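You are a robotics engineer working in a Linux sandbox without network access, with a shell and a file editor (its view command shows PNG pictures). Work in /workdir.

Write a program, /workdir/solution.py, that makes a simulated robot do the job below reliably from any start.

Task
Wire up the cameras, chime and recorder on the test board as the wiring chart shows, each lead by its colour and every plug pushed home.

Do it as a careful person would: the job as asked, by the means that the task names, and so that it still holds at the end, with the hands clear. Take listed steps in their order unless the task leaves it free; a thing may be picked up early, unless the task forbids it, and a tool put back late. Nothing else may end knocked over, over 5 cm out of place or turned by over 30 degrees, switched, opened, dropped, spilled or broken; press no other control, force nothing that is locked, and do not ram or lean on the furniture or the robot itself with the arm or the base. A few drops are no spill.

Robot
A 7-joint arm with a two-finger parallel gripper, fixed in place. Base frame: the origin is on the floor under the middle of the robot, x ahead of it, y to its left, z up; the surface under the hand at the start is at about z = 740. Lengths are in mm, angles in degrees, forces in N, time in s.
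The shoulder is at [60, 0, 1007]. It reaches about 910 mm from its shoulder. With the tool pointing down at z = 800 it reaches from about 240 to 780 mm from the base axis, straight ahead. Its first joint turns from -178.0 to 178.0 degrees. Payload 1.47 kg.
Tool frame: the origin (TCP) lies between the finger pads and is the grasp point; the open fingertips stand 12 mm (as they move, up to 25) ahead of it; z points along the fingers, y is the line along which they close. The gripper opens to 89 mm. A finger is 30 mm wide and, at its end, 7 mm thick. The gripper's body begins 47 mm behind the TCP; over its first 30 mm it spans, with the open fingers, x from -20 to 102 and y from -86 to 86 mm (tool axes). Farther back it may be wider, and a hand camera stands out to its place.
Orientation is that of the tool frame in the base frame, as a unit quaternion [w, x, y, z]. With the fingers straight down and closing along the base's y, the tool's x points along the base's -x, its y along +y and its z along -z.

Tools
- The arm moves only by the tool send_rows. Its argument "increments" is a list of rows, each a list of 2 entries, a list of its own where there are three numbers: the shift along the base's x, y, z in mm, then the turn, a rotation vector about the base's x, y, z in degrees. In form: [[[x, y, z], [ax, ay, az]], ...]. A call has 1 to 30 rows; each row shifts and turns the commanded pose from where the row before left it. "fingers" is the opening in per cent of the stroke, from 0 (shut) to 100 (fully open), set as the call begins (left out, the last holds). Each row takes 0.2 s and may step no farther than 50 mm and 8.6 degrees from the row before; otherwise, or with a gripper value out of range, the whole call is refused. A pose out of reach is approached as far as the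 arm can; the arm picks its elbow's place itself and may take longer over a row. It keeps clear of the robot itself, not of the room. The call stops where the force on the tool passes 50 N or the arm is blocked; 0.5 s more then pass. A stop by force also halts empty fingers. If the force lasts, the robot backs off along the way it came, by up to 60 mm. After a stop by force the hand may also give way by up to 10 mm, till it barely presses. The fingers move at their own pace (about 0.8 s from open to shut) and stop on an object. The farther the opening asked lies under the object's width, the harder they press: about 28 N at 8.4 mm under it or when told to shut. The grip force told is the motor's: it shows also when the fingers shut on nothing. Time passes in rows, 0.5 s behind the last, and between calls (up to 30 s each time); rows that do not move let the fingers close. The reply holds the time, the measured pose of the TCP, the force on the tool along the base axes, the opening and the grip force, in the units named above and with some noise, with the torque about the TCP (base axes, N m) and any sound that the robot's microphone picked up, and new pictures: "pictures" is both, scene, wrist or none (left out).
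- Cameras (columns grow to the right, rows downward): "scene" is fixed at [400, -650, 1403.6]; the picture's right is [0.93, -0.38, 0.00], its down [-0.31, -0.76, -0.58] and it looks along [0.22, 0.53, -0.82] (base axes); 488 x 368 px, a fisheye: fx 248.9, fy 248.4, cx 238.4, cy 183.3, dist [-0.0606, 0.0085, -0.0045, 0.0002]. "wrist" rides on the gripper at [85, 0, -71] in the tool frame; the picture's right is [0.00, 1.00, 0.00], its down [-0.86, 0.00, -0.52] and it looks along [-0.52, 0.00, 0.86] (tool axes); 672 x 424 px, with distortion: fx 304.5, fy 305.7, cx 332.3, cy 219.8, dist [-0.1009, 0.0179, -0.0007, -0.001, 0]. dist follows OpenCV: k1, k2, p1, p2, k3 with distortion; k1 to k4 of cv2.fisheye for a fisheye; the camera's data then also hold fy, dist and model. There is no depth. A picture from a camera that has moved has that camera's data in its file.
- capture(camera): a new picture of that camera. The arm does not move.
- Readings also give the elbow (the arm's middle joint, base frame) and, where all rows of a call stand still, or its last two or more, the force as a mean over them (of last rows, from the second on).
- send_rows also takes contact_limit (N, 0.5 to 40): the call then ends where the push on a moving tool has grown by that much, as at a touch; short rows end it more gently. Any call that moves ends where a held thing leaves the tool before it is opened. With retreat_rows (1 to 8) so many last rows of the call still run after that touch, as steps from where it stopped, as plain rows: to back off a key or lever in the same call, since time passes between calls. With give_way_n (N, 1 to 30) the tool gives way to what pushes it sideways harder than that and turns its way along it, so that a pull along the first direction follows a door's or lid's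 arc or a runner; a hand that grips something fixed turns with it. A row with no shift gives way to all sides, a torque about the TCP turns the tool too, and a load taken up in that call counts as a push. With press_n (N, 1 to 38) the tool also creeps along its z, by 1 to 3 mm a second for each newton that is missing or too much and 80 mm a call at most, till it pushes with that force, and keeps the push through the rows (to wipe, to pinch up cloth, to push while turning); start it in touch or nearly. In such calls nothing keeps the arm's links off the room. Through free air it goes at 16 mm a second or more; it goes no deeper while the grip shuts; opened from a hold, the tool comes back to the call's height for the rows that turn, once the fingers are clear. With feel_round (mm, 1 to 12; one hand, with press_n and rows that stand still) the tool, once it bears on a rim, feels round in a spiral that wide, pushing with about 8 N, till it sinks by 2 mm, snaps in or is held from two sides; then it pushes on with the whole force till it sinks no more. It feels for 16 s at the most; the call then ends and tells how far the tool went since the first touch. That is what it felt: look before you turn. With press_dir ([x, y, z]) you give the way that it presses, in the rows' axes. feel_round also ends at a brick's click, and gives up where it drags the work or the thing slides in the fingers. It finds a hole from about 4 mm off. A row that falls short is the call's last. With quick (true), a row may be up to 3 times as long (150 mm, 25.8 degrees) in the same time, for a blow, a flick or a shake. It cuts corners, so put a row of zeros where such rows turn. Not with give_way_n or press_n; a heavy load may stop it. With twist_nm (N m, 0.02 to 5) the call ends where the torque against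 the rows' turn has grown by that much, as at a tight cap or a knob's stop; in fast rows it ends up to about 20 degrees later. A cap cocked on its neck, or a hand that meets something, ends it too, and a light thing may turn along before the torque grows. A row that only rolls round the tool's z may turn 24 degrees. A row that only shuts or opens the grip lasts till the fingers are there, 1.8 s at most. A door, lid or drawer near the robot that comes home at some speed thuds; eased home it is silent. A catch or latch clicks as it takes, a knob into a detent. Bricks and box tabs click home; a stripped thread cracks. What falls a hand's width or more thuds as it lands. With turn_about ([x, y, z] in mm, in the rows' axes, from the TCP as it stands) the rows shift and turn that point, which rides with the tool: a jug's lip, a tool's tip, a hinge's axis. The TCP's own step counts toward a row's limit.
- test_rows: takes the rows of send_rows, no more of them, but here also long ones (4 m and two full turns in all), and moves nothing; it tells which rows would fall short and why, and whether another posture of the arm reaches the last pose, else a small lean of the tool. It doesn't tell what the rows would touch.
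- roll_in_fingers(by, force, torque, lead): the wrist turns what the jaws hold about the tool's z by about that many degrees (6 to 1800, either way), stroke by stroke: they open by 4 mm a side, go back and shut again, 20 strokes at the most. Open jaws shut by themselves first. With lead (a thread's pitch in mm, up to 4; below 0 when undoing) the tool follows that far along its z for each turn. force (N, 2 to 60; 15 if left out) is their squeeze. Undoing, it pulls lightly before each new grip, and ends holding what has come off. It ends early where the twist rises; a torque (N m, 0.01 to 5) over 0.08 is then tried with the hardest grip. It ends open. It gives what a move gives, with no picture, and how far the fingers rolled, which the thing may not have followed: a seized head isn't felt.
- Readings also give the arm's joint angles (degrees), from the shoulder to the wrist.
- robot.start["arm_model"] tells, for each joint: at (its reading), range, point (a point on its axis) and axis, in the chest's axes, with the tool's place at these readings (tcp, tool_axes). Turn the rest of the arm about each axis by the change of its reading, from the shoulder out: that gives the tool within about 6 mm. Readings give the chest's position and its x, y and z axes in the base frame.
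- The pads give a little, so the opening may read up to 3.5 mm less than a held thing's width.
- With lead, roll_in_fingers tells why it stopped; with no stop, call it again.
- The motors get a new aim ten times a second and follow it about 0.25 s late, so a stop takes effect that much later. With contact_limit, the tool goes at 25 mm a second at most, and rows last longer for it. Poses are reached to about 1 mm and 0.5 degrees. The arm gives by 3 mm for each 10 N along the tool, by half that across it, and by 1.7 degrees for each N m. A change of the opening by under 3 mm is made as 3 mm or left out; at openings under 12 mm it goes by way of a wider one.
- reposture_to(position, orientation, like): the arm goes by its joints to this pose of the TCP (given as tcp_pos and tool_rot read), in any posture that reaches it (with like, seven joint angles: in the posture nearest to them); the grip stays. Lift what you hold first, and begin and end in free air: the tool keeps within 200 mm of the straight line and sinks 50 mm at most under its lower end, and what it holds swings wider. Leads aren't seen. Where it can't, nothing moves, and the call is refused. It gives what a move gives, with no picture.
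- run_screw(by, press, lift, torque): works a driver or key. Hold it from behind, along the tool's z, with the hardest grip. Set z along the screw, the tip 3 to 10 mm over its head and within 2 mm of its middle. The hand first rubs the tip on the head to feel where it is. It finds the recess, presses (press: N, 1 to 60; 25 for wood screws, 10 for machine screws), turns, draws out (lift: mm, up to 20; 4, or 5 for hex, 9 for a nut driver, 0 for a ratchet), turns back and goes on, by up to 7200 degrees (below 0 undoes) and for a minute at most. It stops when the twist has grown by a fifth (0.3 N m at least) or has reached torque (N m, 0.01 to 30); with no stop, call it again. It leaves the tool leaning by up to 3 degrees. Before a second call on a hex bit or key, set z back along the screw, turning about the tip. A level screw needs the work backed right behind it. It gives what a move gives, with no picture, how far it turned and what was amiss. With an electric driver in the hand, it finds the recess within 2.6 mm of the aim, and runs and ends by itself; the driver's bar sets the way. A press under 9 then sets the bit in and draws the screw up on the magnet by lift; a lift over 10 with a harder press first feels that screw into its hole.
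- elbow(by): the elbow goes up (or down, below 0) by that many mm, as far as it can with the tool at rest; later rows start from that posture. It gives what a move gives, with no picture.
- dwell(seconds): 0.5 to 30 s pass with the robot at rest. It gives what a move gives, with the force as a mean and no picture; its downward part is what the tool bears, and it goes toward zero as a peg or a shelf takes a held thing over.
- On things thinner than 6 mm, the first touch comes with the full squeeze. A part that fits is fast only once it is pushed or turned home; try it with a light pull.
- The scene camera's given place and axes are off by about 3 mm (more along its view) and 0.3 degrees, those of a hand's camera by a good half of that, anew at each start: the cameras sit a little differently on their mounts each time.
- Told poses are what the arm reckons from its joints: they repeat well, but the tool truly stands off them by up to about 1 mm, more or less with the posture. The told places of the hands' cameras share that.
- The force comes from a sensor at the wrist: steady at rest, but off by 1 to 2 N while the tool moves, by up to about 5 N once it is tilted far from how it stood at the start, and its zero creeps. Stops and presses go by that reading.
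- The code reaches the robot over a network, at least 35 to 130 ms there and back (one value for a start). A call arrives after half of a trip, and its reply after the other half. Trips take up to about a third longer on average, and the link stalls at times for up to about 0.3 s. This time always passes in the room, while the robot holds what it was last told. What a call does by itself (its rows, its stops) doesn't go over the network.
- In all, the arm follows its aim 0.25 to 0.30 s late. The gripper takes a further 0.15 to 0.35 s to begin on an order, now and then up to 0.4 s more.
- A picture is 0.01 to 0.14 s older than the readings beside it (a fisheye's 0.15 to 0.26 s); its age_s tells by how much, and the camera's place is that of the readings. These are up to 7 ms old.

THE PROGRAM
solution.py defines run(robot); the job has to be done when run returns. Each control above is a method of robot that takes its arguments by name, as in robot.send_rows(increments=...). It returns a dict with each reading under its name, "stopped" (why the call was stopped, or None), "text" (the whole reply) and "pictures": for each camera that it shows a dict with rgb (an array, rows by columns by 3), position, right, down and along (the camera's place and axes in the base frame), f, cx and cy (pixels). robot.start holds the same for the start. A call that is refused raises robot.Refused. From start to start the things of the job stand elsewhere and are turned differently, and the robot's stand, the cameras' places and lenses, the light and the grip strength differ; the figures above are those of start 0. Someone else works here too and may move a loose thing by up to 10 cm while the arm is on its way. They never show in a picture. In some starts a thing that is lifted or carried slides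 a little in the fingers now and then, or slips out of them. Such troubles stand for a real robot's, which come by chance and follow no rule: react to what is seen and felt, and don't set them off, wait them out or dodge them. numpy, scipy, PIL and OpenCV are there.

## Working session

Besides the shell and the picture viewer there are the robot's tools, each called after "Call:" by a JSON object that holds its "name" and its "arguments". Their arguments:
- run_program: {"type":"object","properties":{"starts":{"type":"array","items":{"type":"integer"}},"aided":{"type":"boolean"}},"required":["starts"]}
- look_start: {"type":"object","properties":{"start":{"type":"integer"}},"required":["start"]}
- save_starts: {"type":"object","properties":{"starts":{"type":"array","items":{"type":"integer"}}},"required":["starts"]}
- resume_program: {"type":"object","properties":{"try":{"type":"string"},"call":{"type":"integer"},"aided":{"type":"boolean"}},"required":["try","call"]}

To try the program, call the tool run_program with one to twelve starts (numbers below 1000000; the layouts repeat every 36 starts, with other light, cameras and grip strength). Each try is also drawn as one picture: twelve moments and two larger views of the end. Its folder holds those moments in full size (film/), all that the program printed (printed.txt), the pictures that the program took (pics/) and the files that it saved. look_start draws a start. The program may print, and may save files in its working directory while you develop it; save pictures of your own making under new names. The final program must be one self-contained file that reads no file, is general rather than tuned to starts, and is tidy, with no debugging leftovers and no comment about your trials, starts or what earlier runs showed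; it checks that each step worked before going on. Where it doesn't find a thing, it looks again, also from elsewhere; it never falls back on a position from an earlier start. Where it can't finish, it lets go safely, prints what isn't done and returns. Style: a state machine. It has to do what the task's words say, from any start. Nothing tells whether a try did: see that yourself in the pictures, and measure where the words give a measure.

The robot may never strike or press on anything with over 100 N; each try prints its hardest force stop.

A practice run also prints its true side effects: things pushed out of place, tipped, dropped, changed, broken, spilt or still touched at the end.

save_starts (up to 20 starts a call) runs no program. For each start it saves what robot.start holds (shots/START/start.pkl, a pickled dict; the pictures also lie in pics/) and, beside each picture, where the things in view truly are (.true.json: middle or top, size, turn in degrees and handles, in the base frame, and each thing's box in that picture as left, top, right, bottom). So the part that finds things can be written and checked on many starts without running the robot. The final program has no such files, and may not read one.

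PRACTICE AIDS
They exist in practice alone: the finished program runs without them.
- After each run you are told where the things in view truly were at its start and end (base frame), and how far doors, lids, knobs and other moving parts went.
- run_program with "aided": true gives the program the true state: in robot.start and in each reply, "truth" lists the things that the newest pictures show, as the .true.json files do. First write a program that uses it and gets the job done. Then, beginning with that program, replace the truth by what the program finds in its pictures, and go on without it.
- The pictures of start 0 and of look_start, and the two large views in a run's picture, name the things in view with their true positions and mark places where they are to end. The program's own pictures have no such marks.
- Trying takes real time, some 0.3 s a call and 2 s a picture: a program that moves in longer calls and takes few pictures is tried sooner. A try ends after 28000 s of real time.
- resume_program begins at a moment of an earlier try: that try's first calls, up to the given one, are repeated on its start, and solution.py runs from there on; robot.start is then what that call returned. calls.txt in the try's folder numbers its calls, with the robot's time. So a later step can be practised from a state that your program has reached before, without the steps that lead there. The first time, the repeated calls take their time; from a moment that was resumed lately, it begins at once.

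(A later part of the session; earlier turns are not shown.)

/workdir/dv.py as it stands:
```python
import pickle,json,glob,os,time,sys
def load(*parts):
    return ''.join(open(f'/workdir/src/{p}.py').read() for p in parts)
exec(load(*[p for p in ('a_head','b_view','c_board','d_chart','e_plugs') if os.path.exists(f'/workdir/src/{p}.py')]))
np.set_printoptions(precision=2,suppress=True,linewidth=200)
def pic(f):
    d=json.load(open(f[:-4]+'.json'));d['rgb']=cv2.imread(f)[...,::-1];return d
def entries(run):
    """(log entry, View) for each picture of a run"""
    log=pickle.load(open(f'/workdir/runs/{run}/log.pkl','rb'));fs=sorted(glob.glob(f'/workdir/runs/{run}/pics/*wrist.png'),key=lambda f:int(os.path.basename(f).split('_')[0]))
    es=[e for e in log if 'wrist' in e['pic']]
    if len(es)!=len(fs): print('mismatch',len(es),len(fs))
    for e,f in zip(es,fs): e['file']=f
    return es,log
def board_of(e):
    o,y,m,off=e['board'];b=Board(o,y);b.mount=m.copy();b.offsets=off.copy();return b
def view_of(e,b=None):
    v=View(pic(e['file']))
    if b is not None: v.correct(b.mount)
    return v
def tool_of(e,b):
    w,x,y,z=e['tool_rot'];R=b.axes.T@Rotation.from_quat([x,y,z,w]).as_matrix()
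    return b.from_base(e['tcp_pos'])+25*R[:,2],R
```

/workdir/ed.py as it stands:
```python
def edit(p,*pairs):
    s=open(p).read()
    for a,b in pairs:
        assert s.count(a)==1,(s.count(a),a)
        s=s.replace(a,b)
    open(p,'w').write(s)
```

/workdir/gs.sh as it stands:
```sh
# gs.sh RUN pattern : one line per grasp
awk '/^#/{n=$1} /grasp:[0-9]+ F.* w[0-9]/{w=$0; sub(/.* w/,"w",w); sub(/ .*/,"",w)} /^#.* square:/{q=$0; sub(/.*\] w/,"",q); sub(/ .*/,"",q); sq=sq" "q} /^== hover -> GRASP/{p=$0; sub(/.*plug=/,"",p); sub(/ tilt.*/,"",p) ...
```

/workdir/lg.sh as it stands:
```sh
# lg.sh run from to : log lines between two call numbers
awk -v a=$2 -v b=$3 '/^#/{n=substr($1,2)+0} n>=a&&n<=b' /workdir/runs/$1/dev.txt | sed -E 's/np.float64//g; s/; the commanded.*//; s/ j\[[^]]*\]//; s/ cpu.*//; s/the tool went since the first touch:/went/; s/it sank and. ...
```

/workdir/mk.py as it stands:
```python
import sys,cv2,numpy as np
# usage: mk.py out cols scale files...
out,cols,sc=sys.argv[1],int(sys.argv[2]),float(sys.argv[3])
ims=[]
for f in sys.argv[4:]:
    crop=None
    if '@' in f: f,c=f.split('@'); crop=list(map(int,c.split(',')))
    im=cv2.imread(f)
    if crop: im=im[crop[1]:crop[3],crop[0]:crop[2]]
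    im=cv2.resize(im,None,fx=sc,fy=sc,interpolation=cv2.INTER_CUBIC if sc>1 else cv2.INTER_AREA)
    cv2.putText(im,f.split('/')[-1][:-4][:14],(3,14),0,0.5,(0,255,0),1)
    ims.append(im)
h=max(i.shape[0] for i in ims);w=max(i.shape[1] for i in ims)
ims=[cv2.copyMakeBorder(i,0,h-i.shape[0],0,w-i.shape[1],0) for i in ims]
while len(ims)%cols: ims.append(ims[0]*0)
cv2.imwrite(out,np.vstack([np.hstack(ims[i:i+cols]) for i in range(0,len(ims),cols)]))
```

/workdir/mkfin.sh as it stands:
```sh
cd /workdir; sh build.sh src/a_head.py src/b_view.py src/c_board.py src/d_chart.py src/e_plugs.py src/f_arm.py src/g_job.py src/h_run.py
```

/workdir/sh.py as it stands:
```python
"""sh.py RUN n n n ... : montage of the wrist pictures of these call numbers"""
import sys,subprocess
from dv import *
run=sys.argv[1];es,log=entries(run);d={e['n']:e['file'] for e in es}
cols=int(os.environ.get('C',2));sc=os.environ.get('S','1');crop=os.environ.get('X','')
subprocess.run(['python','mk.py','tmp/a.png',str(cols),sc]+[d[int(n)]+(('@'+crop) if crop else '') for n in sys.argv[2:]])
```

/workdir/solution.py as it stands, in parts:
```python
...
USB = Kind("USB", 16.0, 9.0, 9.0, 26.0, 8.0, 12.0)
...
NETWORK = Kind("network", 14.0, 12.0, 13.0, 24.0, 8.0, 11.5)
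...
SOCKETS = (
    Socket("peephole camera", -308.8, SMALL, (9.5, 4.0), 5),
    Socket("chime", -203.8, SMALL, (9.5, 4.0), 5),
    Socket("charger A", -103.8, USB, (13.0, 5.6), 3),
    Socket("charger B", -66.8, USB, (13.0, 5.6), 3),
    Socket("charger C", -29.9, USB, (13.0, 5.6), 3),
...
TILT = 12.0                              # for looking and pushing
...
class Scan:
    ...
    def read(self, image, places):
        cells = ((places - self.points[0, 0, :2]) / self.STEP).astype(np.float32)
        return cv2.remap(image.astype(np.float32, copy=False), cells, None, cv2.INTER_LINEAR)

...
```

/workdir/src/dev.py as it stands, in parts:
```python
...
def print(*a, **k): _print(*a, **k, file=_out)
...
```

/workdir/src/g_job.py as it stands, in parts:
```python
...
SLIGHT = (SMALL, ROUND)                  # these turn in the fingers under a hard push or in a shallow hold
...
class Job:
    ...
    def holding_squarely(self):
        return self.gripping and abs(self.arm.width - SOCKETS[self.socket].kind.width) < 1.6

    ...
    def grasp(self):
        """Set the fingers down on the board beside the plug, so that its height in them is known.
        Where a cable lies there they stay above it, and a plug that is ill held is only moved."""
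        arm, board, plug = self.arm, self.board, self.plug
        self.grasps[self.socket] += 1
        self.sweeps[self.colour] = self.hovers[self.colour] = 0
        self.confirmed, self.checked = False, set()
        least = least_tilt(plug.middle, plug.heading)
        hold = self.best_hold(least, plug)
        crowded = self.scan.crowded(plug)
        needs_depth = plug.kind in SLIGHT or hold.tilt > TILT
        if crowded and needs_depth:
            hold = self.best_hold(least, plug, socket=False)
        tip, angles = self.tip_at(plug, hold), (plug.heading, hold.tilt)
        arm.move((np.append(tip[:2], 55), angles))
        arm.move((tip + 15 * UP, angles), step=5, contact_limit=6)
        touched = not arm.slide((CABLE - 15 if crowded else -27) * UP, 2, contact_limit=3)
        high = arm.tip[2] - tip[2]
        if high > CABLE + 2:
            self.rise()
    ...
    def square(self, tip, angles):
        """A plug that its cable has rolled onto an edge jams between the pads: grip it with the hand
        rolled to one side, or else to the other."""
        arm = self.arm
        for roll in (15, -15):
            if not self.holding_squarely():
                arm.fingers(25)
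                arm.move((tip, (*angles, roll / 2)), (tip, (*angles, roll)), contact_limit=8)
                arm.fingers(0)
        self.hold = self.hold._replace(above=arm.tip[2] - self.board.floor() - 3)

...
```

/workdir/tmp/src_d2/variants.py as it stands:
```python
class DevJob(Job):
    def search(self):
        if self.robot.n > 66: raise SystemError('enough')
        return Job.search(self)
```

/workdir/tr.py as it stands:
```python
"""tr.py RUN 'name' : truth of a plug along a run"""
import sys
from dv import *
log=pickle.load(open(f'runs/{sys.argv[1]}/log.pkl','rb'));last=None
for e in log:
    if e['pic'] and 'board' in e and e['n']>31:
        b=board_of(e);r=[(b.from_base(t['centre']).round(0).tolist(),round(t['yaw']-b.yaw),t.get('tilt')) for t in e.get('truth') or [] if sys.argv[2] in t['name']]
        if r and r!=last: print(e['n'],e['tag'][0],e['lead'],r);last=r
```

```bash
cd /workdir && sh gs.sh 032_start440 "black|blue"; echo --- 464; sh gs.sh 032_start464 "black s3|blue s9"; grep -h "passed its limit" runs/032_start435/dev.txt | cut -c1-150
```

```text
#50 black s3 USB, [-331.7, -76.2], np.float64179.6, np.float640.95 -> INSERT w15.9 sq[] tilt=3 | insert CHECK tilt=3
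#75 black s3 USB, [-75.1, -42.9], np.float64103.6, np.float640.84 -> INSERT w15.9 sq[] tilt=3 | insert RECOVER tilt=3
#118 black s3 USB, [36.1, -151.0], np.float6495.1, np.float640.82 -> INSERT w15.9 sq[] tilt=3 | insert RECOVER tilt=3
#163 black s0 small USB, [80.5, -202.3], np.float6488.1, np.float640.9 -> LAY_DOWN w9.2 sq[ 21.8 21.8 9.2 21.8 21.8 9.2] tilt=5
#184 black s0 small USB, [77.2, -197.1], np.float6486.1, np.float640.77 -> LAY_DOWN w9.2 sq[ 21.8 21.8 8.9 21.8 21.8 9.2] tilt=5
#205 black s0 small USB, [-177.5, -135.8], np.float64155.3, np.float640.95 -> RECOVER w0.0 sq[] tilt=3
#222 black s0 small USB, [-177.3, -136.4], np.float64155.9, np.float640.95 -> RECOVER w0.0 sq[] tilt=3
#239 black s0 small USB, [-177.7, -136.9], np.float64155.7, np.float640.95 -> RECOVER w0.0 sq[] tilt=3
#256 black s0 small USB, [-177.4, -136.7], np.float64155.6, np.float640.95 -> RECOVER w0.0 sq[] tilt=3
#273 black s0 small USB, [-177.9, -137.8], np.float64153.6, np.float640.94 -> RECOVER w0.0 sq[] tilt=3
#289 black s3 USB, [-176.6, -136.9], np.float64152.0, np.float640.8 -> RECOVER w0.0 sq[] tilt=3
#305 black s3 USB, [-177.1, -138.1], np.float64157.5, np.float640.8 -> RECOVER w0.0 sq[] tilt=3
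#321 black s3 USB, [-174.5, -134.3], np.float64153.4, np.float640.81 -> RECOVER w0.0 sq[] tilt=3
#337 black s3 USB, [-174.6, -134.4], np.float64149.9, np.float640.81 -> RECOVER w0.0 sq[] tilt=3
#416 blue s6 network, [167.8, -78.6], np.float64179.8, np.float640.96 -> INSERT w14.1 sq[] tilt=3 | insert CHECK tilt=3
#433 blue s9 network, [146.9, -121.8], np.float64152.9, np.float640.96 -> INSERT w14.1 sq[] tilt=12 | insert CHECK tilt=12
#457 blue s9 network, [318.1, -29.7], np.float6478.8, np.float640.84 -> LAY_DOWN w14.1 sq[] tilt=19
#473 blue s9 network, [215.6, -120.3], np.float6473.7, np.float640.87 -> INSERT w12.9 sq[ 21.8 21.8 13.3] tilt=12 | insert RECOVER tilt=12
#500 blue s9 network, [240.8, -122.7], np.float6465.4, np.float640.87 -> INSERT w12.6 sq[] tilt=12 | insert RECOVER tilt=12
#533 blue s9 network, [203.4, -126.4], np.float6457.9, np.float640.86 -> LAY_DOWN w18.5 sq[ 21.8 21.8 11.8 21.8 21.8 18.5] tilt=12
#549 blue s9 network, [155.8, -120.0], np.float6456.9, np.float640.94 -> INSERT w12.9 sq[ 21.8 21.8 12.9] tilt=12 | insert RECOVER tilt=26
#577 blue s9 network, [161.1, -120.0], np.float6450.4, np.float640.94 -> INSERT w12.6 sq[ 21.8 21.8 12.9] tilt=12 | insert RECOVER tilt=12
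#681 black s0 small USB, [-175.1, -135.3], np.float64150.9, np.float640.89 -> RECOVER w2.2 sq[] tilt=3
#698 black s0 small USB, [-167.9, -125.4], np.float64141.9, np.float640.93 -> RECOVER w1.9 sq[] tilt=3
#715 black s0 small USB, [-155.3, -113.8], np.float64129.1, np.float640.95 !! in GRASP: stopped in row 4: the held thing left the tool; th
#734 black s0 small USB, [-156.5, -113.1], np.float64132.7, np.float640.95 -> INSERT w13.3 sq[] tilt=5 | insert CHECK tilt=5
#777 black s3 USB, [-62.8, -172.4], np.float6452.1, np.float640.71 -> LAY_DOWN w8.9 sq[ 21.8 21.8 9.2 21.8 21.8 9.2] tilt=3
#809 black s3 USB, [-62.1, -175.2], np.float6446.0, np.float640.72 -> LAY_DOWN w8.9 sq[ 21.8 21.8 8.9 21.8 21.8 8.9] tilt=3
#841 black s3 USB, [-65.5, -174.4], np.float6451.8, np.float640.71 -> LAY_DOWN w9.2 sq[ 21.8 21.8 9.2 21.8 21.8 9.2] tilt=3
#873 black s3 USB, [-64.8, -177.0], np.float6446.2, np.float640.72 -> LAY_DOWN w8.9 sq[ 21.8 21.8 9.2 21.8 21.8 9.2] tilt=3
#905 black s3 USB, [-66.7, -178.3], np.float6447.6, np.float640.7 -> LAY_DOWN w9.2 sq[ 21.8 21.8 9.2 21.8 21.8 9.2] tilt=3
#937 black s3 USB, [-68.5, -176.6], np.float6454.2, np.float640.71 -> LAY_DOWN w9.2 sq[ 21.8 21.8 9.2 21.8 21.8 9.2] tilt=3
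#969 black s3 USB, [-67.3, -179.1], np.float6448.7, np.float640.72 -> LAY_DOWN w8.9 sq[ 21.8 21.8 9.2 21.8 21.8 8.9] tilt=3
#985 blue s9 network, [172.5, -130.5], np.float6435.1, np.float640.87 -> INSERT w12.9 sq[ 21.8 21.8 12.9] tilt=12 | insert RECOVER tilt=12
#1015 blue s9 network, [171.9, -132.0], np.float6430.8, np.float640.92 -> INSERT w12.9 sq[ 21.8 21.8 12.9] tilt=12 | insert RECOVER tilt=26
#1042 blue s9 network, [174.7, -131.0], np.float6439.1, np.float640.94 -> INSERT w12.6 sq[] tilt=12 | insert RECOVER tilt=12
#1069 blue s9 network, [173.0, -127.4], np.float6442.2, np.float640.89 -> INSERT w12.6 sq[ 21.8 21.8 18.5 21.8 21.8 12.6] tilt=12 | insert RECOVER til
#1096 blue s9 network, [169.6, -125.0], np.float6443.8, np.float640.87 -> INSERT w14.1 sq[] tilt=12 | insert RECOVER tilt=26
#1173 blue s9 network, [169.2, -127.7], np.float6442.4, np.float640.95 -> INSERT w14.1 sq[] tilt=12 | insert CHECK tilt=12
--- 464
#49 black s3 USB, [-331.2, -77.2], np.float64179.9, np.float640.96 -> INSERT w15.9 sq[] tilt=3
#53 black s3 USB, [-331.2, -77.2], np.float64179.9, np.float640.96 !! in INSERT: injected drop
#71 black s3 USB, [-70.0, -58.7], np.float6484.0, np.float640.87 -> LAY_DOWN w18.3 sq[] tilt=3
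#89 black s3 USB, [-10.1, -186.0], np.float6477.3, np.float640.82 -> INSERT w16.5 sq[ 21.9 21.9 16.5] tilt=3 | insert CHECK tilt=3
#254 blue s9 network, [144.1, -120.3], np.float64151.8, np.float640.96 -> INSERT w14.1 sq[] tilt=12
#258 blue s9 network, [144.1, -120.3], np.float64151.8, np.float640.96 !! in INSERT: injected drop
#277 blue s9 network, [315.9, -43.3], np.float6484.2, np.float640.86 -> LAY_DOWN w14.1 sq[] tilt=19
#293 blue s9 network, [229.2, -120.5], np.float6475.5, np.float640.86 -> INSERT w12.9 sq[ 21.9 21.9 12.9] tilt=12 | insert RECOVER tilt=12
#321 blue s9 network, [244.6, -122.5], np.float6466.8, np.float640.84 -> LAY_DOWN w18.3 sq[ 21.9 21.9 12.0 21.9 21.9 18.3] tilt=12
#340 blue s9 network, [201.5, -121.0], np.float6464.1, np.float640.86 -> LAY_DOWN w18.3 sq[ 21.6 21.6 12.3 21.9 21.9 18.3] tilt=12
#359 blue s9 network, [216.9, -121.7], np.float6458.4, np.float640.86 -> INSERT w15.3 sq[ 22.8 22.8 12.0 21.9 21.9 18.3] tilt=12 | insert CHECK tilt=1
#543 t1321 grasp:943 F[284.4, -89.8, 12.5] A[194.0, 11.9, -0.0] w0.0 f[0, -1, 6] j[10, 54, 3, 64, 6, 70, -140] stops so far: 1, the hardest at 50 N ro
```

```bash
cd /workdir && sh lg.sh 032_start440 199 208 | cut -c1-150; python tr.py 032_start440 'black small' | sed -n 3,9p | cut -c1-100; C=2 S=1 python sh.py 032_start440 199 207; python - <<'E'
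import glob,re,collections,pickle
W=collections.defaultdict(list)
for f in glob.glob('runs/02[18]_*/log.pkl'):
    for e in pickle.load(open(f,'rb')):
        if e.get('lead') and e['lead'][1] is not None and 'gripper_width' in e and any(t.startswith('insert') for t in e['tag']) and e['gripper_width']<20: W[e['lead'][1]].append(e['gripper_width'])
print({k:(min(v),max(v)) for k,v in sorted(W.items())})
E
```

```text
#199 t542 hover:874 F[-119.9, -162.7, 61.1] A[155.0, 12.0, 0.0] w28.1 f[1, -1, 0] PIC
== hover -> GRASP black s0 gap=None plug=('small USB', [-177.5, -135.8], (155.3), (0.95)) tilt=5
#202 t544 grasp:930 F[-171.9, -137.7, 55.5] A[155.0, 3.0, -0.0] w28.1 f[1, 0, 1]
#203 t547 grasp:931 F[-172.5, -137.8, 17.3] A[155.2, 3.1, 0.0] w28.1 f[1, 0, 0]
#204 t548 grasp:932 F[-172.3, -137.9, 6.8] A[155.2, 3.1, 0.0] w28.1 f[0, 0, 0]
#205 t550 grasp:943 F[-172.9, -137.8, 7.6] A[155.2, 3.1, 0.0] w0.0 f[0, -1, 3]
== grasp -> RECOVER black s0 gap=None plug=('small USB', [-177.5, -135.8], (155.3), (0.95)) tilt=3
#206 t552 let_go:727 F[-172.5, -137.8, 6.6] A[155.2, 3.1, 0.0] w28.1 f[1, 0, 0]
#207 t553 recover:1106 F[-171.8, -137.7, 61.8] A[155.2, 3.1, -0.1] w28.1 f[1, 0, 0]
== recover -> RESIGHT black s0 gap=None plug=('small USB', [-177.5, -135.8], (155.3), (0.95)) tilt=3
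#208 t555 resight:813 F[-143.6, -119.8, 71.1] A[180.3, 12.0, -0.2] w28.1 f[0, -1, 0] PIC
56 check:1064 ('black', 3) [([-313.0, -115.0, 4.0], 95, 90)]
110 resight:813 ('black', 3) [([-218.0, -125.0, 4.0], 73, 90)]
149 resight:813 ('black', 3) [([-176.0, -137.0, 4.0], 66, 90)]
225 resight:813 ('black', 0) [([-177.0, -137.0, 4.0], 66, 90)]
259 resight:813 ('black', 0) [([-176.0, -138.0, 4.0], 64, 88)]
276 resight:813 ('black', 0) [([-176.0, -138.0, 4.0], 65, 88)]
292 resight:813 ('black', 3) [([-176.0, -138.0, 4.0], 66, 90)]
{0: (12.7, 13.3), 1: (12.7, 13.3), 2: (15.8, 16.1), 3: (15.8, 16.1), 4: (15.8, 16.1), 5: (10.6, 10.9), 6: (13.9, 14.1), 7: (13.9, 14.1), 8: (13.9, 14.1), 9: (13.9, 14.1)}Traceback (most recent call last):
  File "/workdir/sh.py", line 6, in <module>
    subprocess.run(['python','mk.py','tmp/a.png',str(cols),sc]+[d[int(n)]+(('@'+crop) if crop else '') for n in sys.argv[2:]])
                                                                ~^^^^^^^^
KeyError: 207
```

View /workdir/tmp/a.png

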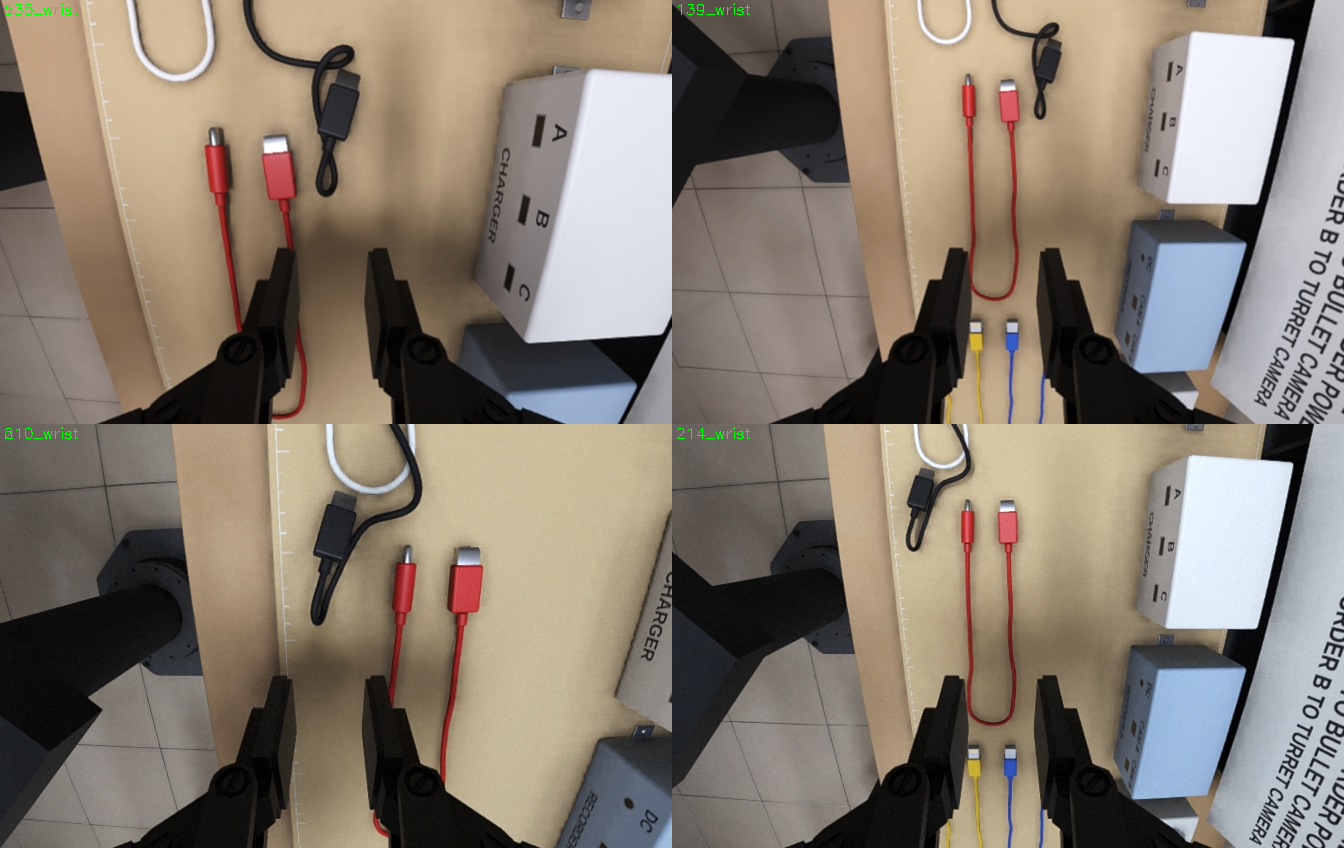

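```bash
cd /workdir && python - <<'E'
from ed import edit
edit('src/g_job.py',
("""return self.gripping and abs(self.arm.width - SOCKETS[self.socket].kind.width) < 1.6""",
 """return self.gripping and -0.9 < self.arm.width - SOCKETS[self.socket].kind.width < 1.6"""),
('''        Where a cable lies there they stay above it, and a plug that is ill held is only moved."""
''','''        Where a cable lies there they stay above it, and a plug that is then ill held is only moved;
        every second attempt goes ahead regardless."""
'''),
("""        crowded = self.scan.crowded(plug)
        needs_depth = plug.kind in SLIGHT or hold.tilt > TILT
""","""        wary = self.grasps[self.socket] % 2 == 1
        crowded = wary and self.scan.crowded(plug)
        needs_depth = wary and (plug.kind in SLIGHT or hold.tilt > TILT)
"""),
('''        rolled to one side, or else to the other."""
        arm = self.arm
        for roll in (15, -15):
''','''        rolled to one side, or else to the other.  A network lead's ends cross, which twists it leftward."""
        arm = self.arm
        for roll in (-15, 15) if self.plug.kind is NETWORK else (15, -15):
'''))
E
mv src/variants.py tmp/variants032.py; sh mkfin.sh; python -c "exec(open('/workdir/solution.py').read())"; awk 'length>120' solution.py; sed -n '/def grasp/,/def nudge/p' src/g_job.py; tail -3 solution.py
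```

```text
    def grasp(self):
        """Set the fingers down on the board beside the plug, so that its height in them is known.
        Where a cable lies there they stay above it, and a plug that is then ill held is only moved;
        every second attempt goes ahead regardless."""
        arm, board, plug = self.arm, self.board, self.plug
        self.grasps[self.socket] += 1
        self.sweeps[self.colour] = self.hovers[self.colour] = 0
        self.confirmed, self.checked = False, set()
        least = least_tilt(plug.middle, plug.heading)
        hold = self.best_hold(least, plug)
        wary = self.grasps[self.socket] % 2 == 1
        crowded = wary and self.scan.crowded(plug)
        needs_depth = wary and (plug.kind in SLIGHT or hold.tilt > TILT)
        if crowded and needs_depth:
            hold = self.best_hold(least, plug, socket=False)
        tip, angles = self.tip_at(plug, hold), (plug.heading, hold.tilt)
        arm.move((np.append(tip[:2], 55), angles))
        arm.move((tip + 15 * UP, angles), step=5, contact_limit=6)
        touched = not arm.slide((CABLE - 15 if crowded else -27) * UP, 2, contact_limit=3)
        high = arm.tip[2] - tip[2]
        if high > CABLE + 2:
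            self.rise()
            return State.NUDGE
        raised = high > 1.9 or high > 0 and not touched
        if touched and raised:
            arm.slide(1.0 * UP, 1)
        elif touched and high > -1.9:
            board.felt.append(board.origin[2] + arm.tip[2] - hold.above)
        self.gripping = True
        arm.fingers(0)
        self.hold = hold._replace(above=arm.tip[2] - board.floor()) if raised else hold
        if self.holding() and not self.holding_squarely() and plug.middle[1] < -100:
            self.square(tip + 5 * UP, angles)
        if self.holding():
            clear = arm.tip + min(0.0, -50 - plug.middle[1]) * INWARD        # of plugs that stand out above
            arm.move((clear + 5 * UP, angles), (clear + 45 * UP, angles), step=15)
        if not self.holding():
            return State.RECOVER
        return State.INSERT if self.holding_squarely() and not (raised and needs_depth) else State.LAY_DOWN

    def square(self, tip, angles):
        """A plug that its cable has rolled onto an edge jams between the pads: grip it with the hand
        rolled to one side, or else to the other.  A network lead's ends cross, which twists it leftward."""
        arm = self.arm
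        for roll in (-15, 15) if self.plug.kind is NETWORK else (15, -15):
            if not self.holding_squarely():
                arm.fingers(25)
                arm.move((tip, (*angles, roll / 2)), (tip, (*angles, roll)), contact_limit=8)
                arm.fingers(0)
        self.hold = self.hold._replace(above=arm.tip[2] - self.board.floor() - 3)

    def nudge(self):

def run(robot):
    Job(robot).run()
```

Call:
{"name": "run_program", "arguments": {"starts": [468,469,470,471,472,473,474,476,477,478,479,481]}}

```text
start 468: the program ran to its end; ended at 517 s after 230 calls; force stops 0; side effects: none; picture: runs/033_start468/film.png
truly, at the start (base frame, mm): black lead middle [208.0, 534.0, 750.0]; black usb plug middle [141.0, 629.0, 752.0], turned 45.0 degrees; black small usb plug middle [113.0, 600.0, 752.0], turned 45.0 degrees; white lead middle [152.0, 478.0, 750.0]; white usb plug middle [84.0, 572.0, 752.0], turned 45.0 degrees; white small usb plug middle [56.0, 544.0, 752.0], turned 45.0 degrees; red lead middle [357.0, 330.0, 750.0]; red usb plug middle [290.0, 425.0, 752.0], turned 45.0 degrees; red round plug middle [262.0, 396.0, 753.0], turned 45.0 degrees; blue lead middle [563.0, 183.0, 751.0]; blue network plug middle [494.0, 279.0, 754.0], turned 45.0 degrees; blue network plug middle [466.0, 251.0, 754.0], turned 45.0 degrees; yellow lead middle [506.0, 126.0, 751.0]; yellow network plug middle [409.0, 194.0, 754.0], turned 45.0 degrees; light switch rocker middle [378.0, 802.0, 1193.0], turned to 7.0 degrees (shut -7.0, open 7.0)
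truly, at the end (base frame, mm): black lead middle [272.0, 534.0, 768.0]; black usb plug middle [382.0, 498.0, 786.0], turned -45.0 degrees; black small usb plug middle [212.0, 669.0, 786.0], turned -44.0 degrees; white lead middle [246.0, 478.0, 766.0]; white usb plug middle [357.0, 524.0, 786.0], turned -45.0 degrees; white small usb plug middle [286.0, 595.0, 786.0], turned -45.0 degrees; red lead middle [415.0, 360.0, 767.0]; red usb plug middle [409.0, 472.0, 786.0], turned -45.0 degrees; red round plug middle [466.0, 415.0, 786.0], turned -45.0 degrees; blue lead middle [580.0, 253.0, 765.0]; blue network plug middle [502.0, 383.0, 786.0], turned -45.0 degrees; blue network plug middle [661.0, 224.0, 786.0], turned -45.0 degrees; yellow lead middle [546.0, 236.0, 766.0]; yellow network plug middle [533.0, 352.0, 786.0], turned -45.0 degrees; yellow network plug middle [597.0, 288.0, 786.0], turned -45.0 degrees; test board middle [396.0, 415.0, 799.0], turned -45.0 degrees
truly, parts that move: light switch rocker turns from -7 (shut) to 7 (open) degrees: 7 at the start, 7 to 7 on the way, 7 at the end
All ten plugs are home.

start 469: the program ran to its end; ended at 521 s after 232 calls; force stops 0; side effects: none; picture: runs/033_start469/film.png
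truly, at the start (base frame, mm): black lead middle [234.0, 571.0, 750.0]; black usb plug middle [168.0, 667.0, 752.0], turned 45.0 degrees; black small usb plug middle [140.0, 639.0, 752.0], turned 45.0 degrees; white lead middle [177.0, 515.0, 750.0]; white usb plug middle [111.0, 611.0, 752.0], turned 45.0 degrees; white small usb plug middle [83.0, 582.0, 752.0], turned 45.0 degrees; red lead middle [381.0, 365.0, 750.0]; red usb plug middle [315.0, 461.0, 752.0], turned 45.0 degrees; red round plug middle [286.0, 433.0, 753.0], turned 45.0 degrees; blue lead middle [585.0, 216.0, 751.0]; blue network plug middle [517.0, 313.0, 754.0], turned 45.0 degrees; blue network plug middle [488.0, 285.0, 754.0], turned 45.0 degrees; yellow lead middle [527.0, 160.0, 751.0]; yellow network plug middle [460.0, 257.0, 754.0], turned 45.0 degrees; yellow network plug middle [431.0, 229.0, 754.0], turned 45.0 degrees; test board middle [412.0, 441.0, 799.0], turned -45.0 degrees
truly, at the end (base frame, mm): black lead middle [307.0, 574.0, 768.0]; black usb plug middle [414.0, 537.0, 786.0], turned -46.0 degrees; black small usb plug middle [243.0, 708.0, 786.0], turned -44.0 degrees; white lead middle [276.0, 517.0, 767.0]; white usb plug middle [387.0, 562.0, 786.0], turned -46.0 degrees; white small usb plug middle [317.0, 634.0, 786.0], turned -45.0 degrees; red lead middle [445.0, 399.0, 766.0]; red usb plug middle [440.0, 511.0, 786.0], turned -45.0 degrees; red round plug middle [497.0, 453.0, 785.0], turned -46.0 degrees; blue lead middle [610.0, 291.0, 765.0]; blue network plug middle [534.0, 422.0, 786.0], turned -45.0 degrees; blue network plug middle [692.0, 263.0, 786.0], turned -45.0 degrees; yellow lead middle [577.0, 275.0, 767.0]; yellow network plug middle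 [565.0, 391.0, 786.0], turned -45.0 degrees; yellow network plug middle [628.0, 327.0, 786.0], turned -45.0 degrees; test board middle [428.0, 454.0, 799.0], turned -45.0 degrees
truly, parts that move: light switch rocker turns from -7 (shut) to 7 (open) degrees: 7 at the start, 7 to 7 on the way, 7 at the end
All ten plugs are home.

start 470: the program ran to its end; ended at 514 s after 231 calls; force stops 0; side effects: none; picture: runs/033_start470/film.png
truly, at the start (base frame, mm): black lead middle [278.0, 612.0, 750.0]; black usb plug middle [214.0, 708.0, 752.0], turned 43.0 degrees; black small usb plug middle [185.0, 681.0, 752.0], turned 43.0 degrees; white lead middle [219.0, 557.0, 750.0]; white usb plug middle [155.0, 654.0, 752.0], turned 43.0 degrees; white small usb plug middle [126.0, 626.0, 752.0], turned 43.0 degrees; red lead middle [420.0, 402.0, 750.0]; red usb plug middle [356.0, 499.0, 752.0], turned 43.0 degrees; red round plug middle [327.0, 472.0, 753.0], turned 43.0 degrees; blue lead middle [620.0, 248.0, 751.0]; blue network plug middle [554.0, 347.0, 754.0], turned 43.0 degrees; blue network plug middle [525.0, 319.0, 754.0], turned 43.0 degrees; yellow lead middle [561.0, 193.0, 751.0]; yellow network plug middle [496.0, 292.0, 754.0], turned 43.0 degrees; yellow network plug middle [467.0, 264.0, 754.0], turned 43.0 degrees
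truly, at the end (base frame, mm): black lead middle [343.0, 604.0, 768.0]; black usb plug middle [453.0, 568.0, 786.0], turned -46.0 degrees; black small usb plug middle [283.0, 739.0, 786.0], turned -45.0 degrees; white lead middle [317.0, 549.0, 766.0]; white usb plug middle [427.0, 594.0, 786.0], turned -45.0 degrees; white small usb plug middle [357.0, 665.0, 786.0], turned -45.0 degrees; red lead middle [485.0, 429.0, 766.0]; red usb plug middle [480.0, 542.0, 786.0], turned -44.0 degrees; red round plug middle [537.0, 484.0, 786.0], turned -45.0 degrees; blue lead middle [650.0, 322.0, 765.0]; blue network plug middle [573.0, 452.0, 786.0], turned -44.0 degrees; blue network plug middle [731.0, 294.0, 786.0], turned -45.0 degrees; yellow lead middle [617.0, 305.0, 766.0]; yellow network plug middle [604.0, 421.0, 786.0], turned -44.0 degrees; yellow network plug middle [668.0, 358.0, 786.0], turned -45.0 degrees; test board middle [467.0, 485.0, 799.0], turned -45.0 degrees
All ten plugs are home.

start 471: the program ran to its end; ended at 524 s after 232 calls; force stops 0; side effects: none; picture: runs/033_start471/film.png
truly, at the start (base frame, mm): black lead middle [316.0, 507.0, 750.0]; black usb plug middle [250.0, 602.0, 752.0], turned 45.0 degrees; black small usb plug middle [222.0, 574.0, 752.0], turned 45.0 degrees; white lead middle [260.0, 451.0, 750.0]; white usb plug middle [193.0, 546.0, 752.0], turned 45.0 degrees; white small usb plug middle [165.0, 518.0, 752.0], turned 45.0 degrees; red lead middle [464.0, 301.0, 750.0]; red usb plug middle [398.0, 397.0, 752.0], turned 45.0 degrees; red round plug middle [369.0, 369.0, 753.0], turned 45.0 degrees; blue lead middle [668.0, 152.0, 751.0]; blue network plug middle [600.0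, 249.0, 754.0], turned 45.0 degrees; blue network plug middle [572.0, 221.0, 754.0], turned 45.0 degrees; yellow lead middle [611.0, 96.0, 751.0]; yellow network plug middle [543.0, 193.0, 754.0], turned 45.0 degrees; yellow network plug middle [515.0, 165.0, 754.0], turned 45.0 degrees; test board middle [495.0, 377.0, 799.0], turned -45.0 degrees
truly, at the end (base frame, mm): black lead middle [378.0, 501.0, 768.0]; black usb plug middle [487.0, 464.0, 786.0], turned -45.0 degrees; black small usb plug middle [316.0, 635.0, 786.0], turned -45.0 degrees; white lead middle [351.0, 444.0, 766.0]; white usb plug middle [461.0, 490.0, 786.0], turned -45.0 degrees; white small usb plug middle [390.0, 561.0, 786.0], turned -45.0 degrees; red lead middle [519.0, 326.0, 767.0]; red usb plug middle [514.0, 438.0, 786.0], turned -45.0 degrees; red round plug middle [571.0, 381.0, 786.0], turned -46.0 degrees; blue lead middle [684.0, 219.0, 765.0]; blue network plug middle [607.0, 349.0, 786.0], turned -45.0 degrees; blue network plug middle [765.0, 190.0, 786.0], turned -46.0 degrees; yellow lead middle [651.0, 202.0, 767.0]; yellow network plug middle [638.0, 317.0, 786.0], turned -45.0 degrees; yellow network plug middle [702.0, 254.0, 786.0], turned -45.0 degrees; test board middle [501.0, 381.0, 799.0], turned -45.0 degrees
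All ten plugs are home.

start 472: the program ran to its end; ended at 523 s after 234 calls; force stops 1, the hardest at 50 N; side effects: none; picture: runs/033_start472/film.png
truly, at the start (base frame, mm): black lead middle [366.0, 490.0, 750.0]; black usb plug middle [299.0, 585.0, 752.0], turned 45.0 degrees; black small usb plug middle [271.0, 557.0, 752.0], turned 45.0 degrees; white lead middle [309.0, 434.0, 750.0]; white usb plug middle [243.0, 529.0, 752.0], turned 45.0 degrees; white small usb plug middle [214.0, 500.0, 752.0], turned 45.0 degrees; red lead middle [514.0, 285.0, 750.0]; red usb plug middle [447.0, 380.0, 752.0], turned 45.0 degrees; red round plug middle [419.0, 352.0, 753.0], turned 45.0 degrees; blue lead middle [719.0, 137.0, 751.0]; blue network plug middle [650.0, 233.0, 754.0], turned 45.0 degrees; blue network plug middle [622.0, 205.0, 754.0], turned 45.0 degrees; yellow lead middle [662.0, 80.0, 751.0]; yellow network plug middle [594.0, 177.0, 754.0], turned 45.0 degrees; yellow network plug middle [565.0, 149.0, 754.0], turned 45.0 degrees
truly, at the end (base frame, mm): black lead middle [447.0, 501.0, 768.0]; black usb plug middle [558.0, 464.0, 786.0], turned -45.0 degrees; black small usb plug middle [386.0, 636.0, 786.0], turned -45.0 degrees; white lead middle [421.0, 445.0, 766.0]; white usb plug middle [531.0, 490.0, 786.0], turned -45.0 degrees; white small usb plug middle [460.0, 561.0, 786.0], turned -45.0 degrees; red lead middle [589.0, 326.0, 766.0]; red usb plug middle [584.0, 438.0, 786.0], turned -44.0 degrees; red round plug middle [641.0, 381.0, 786.0], turned -46.0 degrees; blue lead middle [754.0, 219.0, 765.0]; blue network plug middle [677.0, 349.0, 786.0], turned -45.0 degrees; blue network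 plug middle [835.0, 191.0, 786.0], turned -45.0 degrees; yellow lead middle [721.0, 203.0, 766.0]; yellow network plug middle [708.0, 318.0, 786.0], turned -45.0 degrees; yellow network plug middle [772.0, 255.0, 786.0], turned -46.0 degrees; test board middle [571.0, 381.0, 799.0], turned -45.0 degrees
All ten plugs are home.

start 473: the program ran to its end; ended at 503 s after 225 calls; force stops 0; side effects: none; picture: runs/033_start473/film.png
truly, at the start (base frame, mm): black lead middle [184.0, 543.0, 750.0]; white lead middle [126.0, 487.0, 750.0]; red lead middle [328.0, 334.0, 750.0]; red usb plug middle [263.0, 431.0, 752.0], turned 44.0 degrees; red round plug middle [234.0, 403.0, 753.0], turned 44.0 degrees; blue lead middle [529.0, 182.0, 751.0]; blue network plug middle [463.0, 280.0, 754.0], turned 44.0 degrees; blue network plug middle [434.0, 252.0, 754.0], turned 44.0 degrees; yellow lead middle [471.0, 127.0, 751.0]; yellow network plug middle [405.0, 225.0, 754.0], turned 44.0 degrees; yellow network plug middle [376.0, 197.0, 754.0], turned 44.0 degrees; test board middle [360.0, 409.0, 799.0], turned -46.0 degrees
truly, at the end (base frame, mm): black lead middle [260.0, 546.0, 768.0]; black usb plug middle [371.0, 510.0, 786.0], turned -45.0 degrees; black small usb plug middle [199.0, 681.0, 786.0], turned -45.0 degrees; white lead middle [234.0, 490.0, 766.0]; white usb plug middle [344.0, 536.0, 786.0], turned -45.0 degrees; white small usb plug middle [274.0, 607.0, 786.0], turned -45.0 degrees; red lead middle [401.0, 372.0, 766.0]; red usb plug middle [397.0, 484.0, 786.0], turned -45.0 degrees; red round plug middle [454.0, 426.0, 786.0], turned -46.0 degrees; blue lead middle [567.0, 265.0, 765.0]; blue network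 plug middle [490.0, 395.0, 786.0], turned -45.0 degrees; blue network plug middle [649.0, 236.0, 786.0], turned -45.0 degrees; yellow lead middle [534.0, 248.0, 766.0]; yellow network plug middle [521.0, 363.0, 786.0], turned -45.0 degrees; yellow network plug middle [585.0, 300.0, 786.0], turned -45.0 degrees; test board middle [384.0, 427.0, 799.0], turned -45.0 degrees
All ten plugs are home.

start 474: the program ran to its end; ended at 524 s after 224 calls; force stops 0; side effects: none; picture: runs/033_start474/film.png
truly, at the start (base frame, mm): black lead middle [338.0, 467.0, 750.0]; black usb plug middle [271.0, 561.0, 752.0], turned 45.0 degrees; black small usb plug middle [243.0, 533.0, 752.0], turned 45.0 degrees; white lead middle [282.0, 410.0, 750.0]; white usb plug middle [215.0, 504.0, 752.0], turned 45.0 degrees; white small usb plug middle [187.0, 476.0, 752.0], turned 45.0 degrees; red lead middle [488.0, 262.0, 750.0]; red usb plug middle [421.0, 357.0, 752.0], turned 45.0 degrees; red round plug middle [392.0, 329.0, 753.0], turned 45.0 degrees; blue lead middle [693.0, 115.0, 751.0]; blue network plug middle [624.0, 211.0, 754.0], turned 45.0 degrees; blue network plug middle [596.0, 183.0, 754.0], turned 45.0 degrees; yellow lead middle [637.0, 58.0, 751.0]; yellow network plug middle [568.0, 155.0, 754.0], turned 45.0 degrees; yellow network plug middle [540.0, 126.0, 754.0], turned 45.0 degrees; test board middle [518.0, 338.0, 799.0], turned -45.0 degrees
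truly, at the end (base frame, mm): black lead middle [407.0, 470.0, 768.0]; black usb plug middle [517.0, 433.0, 786.0], turned -46.0 degrees; black small usb plug middle [347.0, 604.0, 786.0], turned -44.0 degrees; white lead middle [381.0, 414.0, 766.0]; white usb plug middle [491.0, 460.0, 786.0], turned -45.0 degrees; white small usb plug middle [421.0, 530.0, 786.0], turned -45.0 degrees; red lead middle [550.0, 296.0, 766.0]; red usb plug middle [544.0, 407.0, 786.0], turned -45.0 degrees; red round plug middle [601.0, 350.0, 786.0], turned -46.0 degrees; blue lead middle [713.0, 187.0, 765.0]; blue network plug middle [637.0, 318.0, 786.0], turned -45.0 degrees; blue network plug middle [796.0, 160.0, 786.0], turned -45.0 degrees; yellow lead middle [681.0, 172.0, 766.0]; yellow network plug middle [669.0, 287.0, 786.0], turned -45.0 degrees; yellow network plug middle [732.0, 224.0, 786.0], turned -45.0 degrees; test board middle [531.0, 351.0, 799.0], turned -45.0 degrees
truly, parts that move: light switch rocker turns from -7 (shut) to 7 (open) degrees: 7 at the start, 7 to 7 on the way, 7 at the end
All ten plugs are home.

start 476: the program ran to its end; ended at 502 s after 227 calls; force stops 0; side effects: none; picture: runs/033_start476/film.png
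truly, at the start (base frame, mm): black lead middle [195.0, 566.0, 750.0]; black usb plug middle [131.0, 663.0, 752.0], turned 43.0 degrees; black small usb plug middle [102.0, 635.0, 752.0], turned 43.0 degrees; white lead middle [137.0, 511.0, 750.0]; white usb plug middle [73.0, 608.0, 752.0], turned 43.0 degrees; red lead middle [338.0, 357.0, 750.0]; red usb plug middle [274.0, 454.0, 752.0], turned 43.0 degrees; red round plug middle [245.0, 427.0, 753.0], turned 43.0 degrees; blue lead middle [539.0, 204.0, 751.0]; blue network plug middle [473.0, 302.0, 754.0], turned 43.0 degrees; blue network plug middle [444.0, 275.0, 754.0], turned 43.0 degrees; yellow lead middle [481.0, 149.0, 751.0]; yellow network plug middle [415.0, 247.0, 754.0], turned 43.0 degrees; yellow network plug middle [386.0, 220.0, 754.0], turned 43.0 degrees; test board middle [371.0, 432.0, 799.0], turned -47.0 degrees
truly, at the end (base frame, mm): black lead middle [256.0, 553.0, 768.0]; black usb plug middle [364.0, 517.0, 786.0], turned -45.0 degrees; black small usb plug middle [193.0, 687.0, 786.0], turned -45.0 degrees; white lead middle [228.0, 497.0, 766.0]; white usb plug middle [338.0, 543.0, 786.0], turned -45.0 degrees; white small usb plug middle [267.0, 613.0, 786.0], turned -45.0 degrees; red lead middle [395.0, 378.0, 767.0]; red usb plug middle [390.0, 490.0, 786.0], turned -45.0 degrees; red round plug middle [448.0, 433.0, 786.0], turned -46.0 degrees; blue lead middle [560.0, 271.0, 765.0]; blue network plug middle [484.0, 401.0, 786.0], turned -45.0 degrees; blue network plug middle [642.0, 243.0, 786.0], turned -45.0 degrees; yellow lead middle [527.0, 254.0, 766.0]; yellow network plug middle [515.0, 370.0, 786.0], turned -44.0 degrees; yellow network plug middle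 [579.0, 306.0, 786.0], turned -45.0 degrees; test board middle [377.0, 433.0, 799.0], turned -45.0 degrees
truly, parts that move: light switch rocker turns from -7 (shut) to 7 (open) degrees: 7 at the start, 7 to 7 on the way, 7 at the end
All ten plugs are home.

start 477: the program ran to its end; ended at 524 s after 239 calls; force stops 0; side effects: none; picture: runs/033_start477/film.png
truly, at the start (base frame, mm): black lead middle [272.0, 490.0, 750.0]; black usb plug middle [208.0, 587.0, 752.0], turned 43.0 degrees; black small usb plug middle [179.0, 560.0, 752.0], turned 43.0 degrees; white lead middle [213.0, 435.0, 750.0]; white usb plug middle [150.0, 533.0, 752.0], turned 43.0 degrees; white small usb plug middle [120.0, 505.0, 752.0], turned 43.0 degrees; red lead middle [412.0, 279.0, 750.0]; red usb plug middle [349.0, 377.0, 752.0], turned 43.0 degrees; red round plug middle [320.0, 350.0, 753.0], turned 43.0 degrees; blue lead middle [611.0, 124.0, 751.0]; blue network plug middle [546.0, 223.0, 754.0], turned 43.0 degrees; blue network plug middle [517.0, 196.0, 754.0], turned 43.0 degrees; yellow lead middle [552.0, 69.0, 751.0]; yellow network plug middle [488.0, 168.0, 754.0], turned 43.0 degrees; yellow network plug middle [458.0, 141.0, 754.0], turned 43.0 degrees; test board middle [445.0, 354.0, 799.0], turned -47.0 degrees
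truly, at the end (base frame, mm): black lead middle [336.0, 476.0, 768.0]; black usb plug middle [442.0, 439.0, 786.0], turned -46.0 degrees; black small usb plug middle [271.0, 609.0, 786.0], turned -45.0 degrees; white lead middle [306.0, 419.0, 766.0]; white usb plug middle [416.0, 465.0, 786.0], turned -45.0 degrees; white small usb plug middle [345.0, 535.0, 786.0], turned -45.0 degrees; red lead middle [473.0, 300.0, 767.0]; red usb plug middle [468.0, 412.0, 786.0], turned -45.0 degrees; red round plug middle [525.0, 355.0, 786.0], turned -46.0 degrees; blue lead middle [638.0, 193.0, 766.0]; blue network plug middle [562.0, 323.0, 786.0], turned -45.0 degrees; blue network plug middle [720.0, 165.0, 786.0], turned -45.0 degrees; yellow lead middle [605.0, 176.0, 766.0]; yellow network plug middle [593.0, 292.0, 786.0], turned -45.0 degrees; yellow network plug middle [657.0, 228.0, 786.0], turned -45.0 degrees; test board middle [455.0, 355.0, 799.0], turned -45.0 degrees
All ten plugs are home.

start 478: the program ran to its end; ended at 514 s after 226 calls; force stops 0; side effects: none; picture: runs/033_start478/film.png
truly, at the start (base frame, mm): black lead middle [288.0, 510.0, 750.0]; black usb plug middle [222.0, 606.0, 752.0], turned 44.0 degrees; black small usb plug middle [194.0, 578.0, 752.0], turned 44.0 degrees; white lead middle [231.0, 454.0, 750.0]; white usb plug middle [165.0, 550.0, 752.0], turned 44.0 degrees; white small usb plug middle [137.0, 522.0, 752.0], turned 44.0 degrees; red lead middle [434.0, 302.0, 750.0]; red usb plug middle [368.0, 399.0, 752.0], turned 44.0 degrees; red round plug middle [339.0, 371.0, 753.0], turned 44.0 degrees; blue lead middle [636.0, 152.0, 751.0]; blue network plug middle [569.0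, 249.0, 754.0], turned 44.0 degrees; blue network plug middle [540.0, 221.0, 754.0], turned 44.0 degrees; yellow lead middle [579.0, 96.0, 751.0]; yellow network plug middle [512.0, 194.0, 754.0], turned 44.0 degrees; yellow network plug middle [483.0, 166.0, 754.0], turned 44.0 degrees
truly, at the end (base frame, mm): black lead middle [362.0, 513.0, 768.0]; black usb plug middle [474.0, 477.0, 786.0], turned -46.0 degrees; black small usb plug middle [303.0, 648.0, 786.0], turned -45.0 degrees; white lead middle [337.0, 457.0, 766.0]; white usb plug middle [448.0, 503.0, 786.0], turned -45.0 degrees; white small usb plug middle [377.0, 574.0, 786.0], turned -45.0 degrees; red lead middle [506.0, 337.0, 766.0]; red usb plug middle [501.0, 450.0, 786.0], turned -42.0 degrees; red round plug middle [557.0, 393.0, 786.0], turned -45.0 degrees; blue lead middle [671.0, 232.0, 765.0]; blue network plug middle [594.0, 362.0, 786.0], turned -45.0 degrees; blue network plug middle [752.0, 203.0, 786.0], turned -45.0 degrees; yellow lead middle [637.0, 215.0, 766.0]; yellow network plug middle [625.0, 330.0, 786.0], turned -45.0 degrees; yellow network plug middle [689.0, 267.0, 786.0], turned -45.0 degrees; test board middle [487.0, 394.0, 799.0], turned -45.0 degrees
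All ten plugs are home.

start 479: the program ran to its end; ended at 504 s after 228 calls; force stops 0; side effects: none; picture: runs/033_start479/film.png
truly, at the start (base frame, mm): black lead middle [230.0, 527.0, 750.0]; black usb plug middle [164.0, 623.0, 752.0], turned 45.0 degrees; black small usb plug middle [135.0, 594.0, 752.0], turned 45.0 degrees; white lead middle [173.0, 471.0, 750.0]; white usb plug middle [107.0, 566.0, 752.0], turned 45.0 degrees; red lead middle [377.0, 321.0, 750.0]; red usb plug middle [311.0, 416.0, 752.0], turned 45.0 degrees; red round plug middle [282.0, 388.0, 753.0], turned 45.0 degrees; blue lead middle [580.0, 171.0, 751.0]; blue network plug middle [512.0, 268.0, 754.0], turned 45.0 degrees; blue network plug middle [484.0, 240.0, 754.0], turned 45.0 degrees; yellow lead middle [523.0, 115.0, 751.0]; yellow network plug middle [455.0, 212.0, 754.0], turned 45.0 degrees; yellow network plug middle [427.0, 184.0, 754.0], turned 45.0 degrees; test board middle [408.0, 396.0, 799.0], turned -45.0 degrees
truly, at the end (base frame, mm): black lead middle [287.0, 518.0, 768.0]; black usb plug middle [398.0, 482.0, 786.0], turned -46.0 degrees; black small usb plug middle [228.0, 653.0, 786.0], turned -45.0 degrees; white lead middle [262.0, 462.0, 766.0]; white usb plug middle [373.0, 508.0, 786.0], turned -45.0 degrees; white small usb plug middle [302.0, 579.0, 786.0], turned -45.0 degrees; red lead middle [430.0, 344.0, 767.0]; red usb plug middle [425.0, 456.0, 786.0], turned -45.0 degrees; red round plug middle [482.0, 398.0, 786.0], turned -46.0 degrees; blue lead middle [596.0, 237.0, 765.0]; blue network plug middle [518.0, 366.0, 786.0], turned -44.0 degrees; blue network plug middle [677.0, 208.0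, 786.0], turned -45.0 degrees; yellow lead middle [561.0, 220.0, 766.0]; yellow network plug middle [550.0, 335.0, 786.0], turned -45.0 degrees; yellow network plug middle [613.0, 272.0, 786.0], turned -45.0 degrees; test board middle [412.0, 399.0, 799.0], turned -45.0 degrees
All ten plugs are home.

start 481: the program ran to its end; ended at 518 s after 228 calls; force stops 0; side effects: none; picture: runs/033_start481/film.png
truly, at the start (base frame, mm): black lead middle [305.0, 582.0, 750.0]; black usb plug middle [241.0, 679.0, 752.0], turned 43.0 degrees; black small usb plug middle [212.0, 651.0, 752.0], turned 43.0 degrees; white lead middle [247.0, 527.0, 750.0]; white usb plug middle [182.0, 624.0, 752.0], turned 43.0 degrees; white small usb plug middle [154.0, 596.0, 752.0], turned 43.0 degrees; red lead middle [447.0, 373.0, 750.0]; red usb plug middle [383.0, 470.0, 752.0], turned 43.0 degrees; red round plug middle [354.0, 442.0, 753.0], turned 43.0 degrees; blue lead middle [647.0, 219.0, 751.0]; blue network plug middle [582.0, 317.0, 754.0], turned 43.0 degrees; blue network plug middle [553.0, 290.0, 754.0], turned 43.0 degrees; yellow lead middle [589.0, 164.0, 751.0]; yellow network plug middle [523.0, 263.0, 754.0], turned 43.0 degrees; yellow network plug middle [494.0, 235.0, 754.0], turned 43.0 degrees
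truly, at the end (base frame, mm): black lead middle [372.0, 575.0, 768.0]; black usb plug middle [482.0, 540.0, 786.0], turned -45.0 degrees; black small usb plug middle [312.0, 710.0, 786.0], turned -43.0 degrees; white lead middle [346.0, 520.0, 766.0]; white usb plug middle [456.0, 566.0, 786.0], turned -45.0 degrees; white small usb plug middle [386.0, 636.0, 786.0], turned -45.0 degrees; red lead middle [514.0, 401.0, 767.0]; red usb plug middle [509.0, 513.0, 786.0], turned -45.0 degrees; red round plug middle [566.0, 456.0, 786.0], turned -45.0 degrees; blue lead middle [678.0, 293.0, 765.0]; blue network plug middle [602.0, 424.0, 786.0], turned -45.0 degrees; blue network plug middle [760.0, 265.0, 786.0], turned -45.0 degrees; yellow lead middle [646.0, 277.0, 766.0]; yellow network plug middle [633.0, 392.0, 786.0], turned -44.0 degrees; yellow network plug middle [697.0, 329.0, 786.0], turned -45.0 degrees; test board middle [496.0, 456.0, 799.0], turned -45.0 degrees
All ten plugs are home.
```

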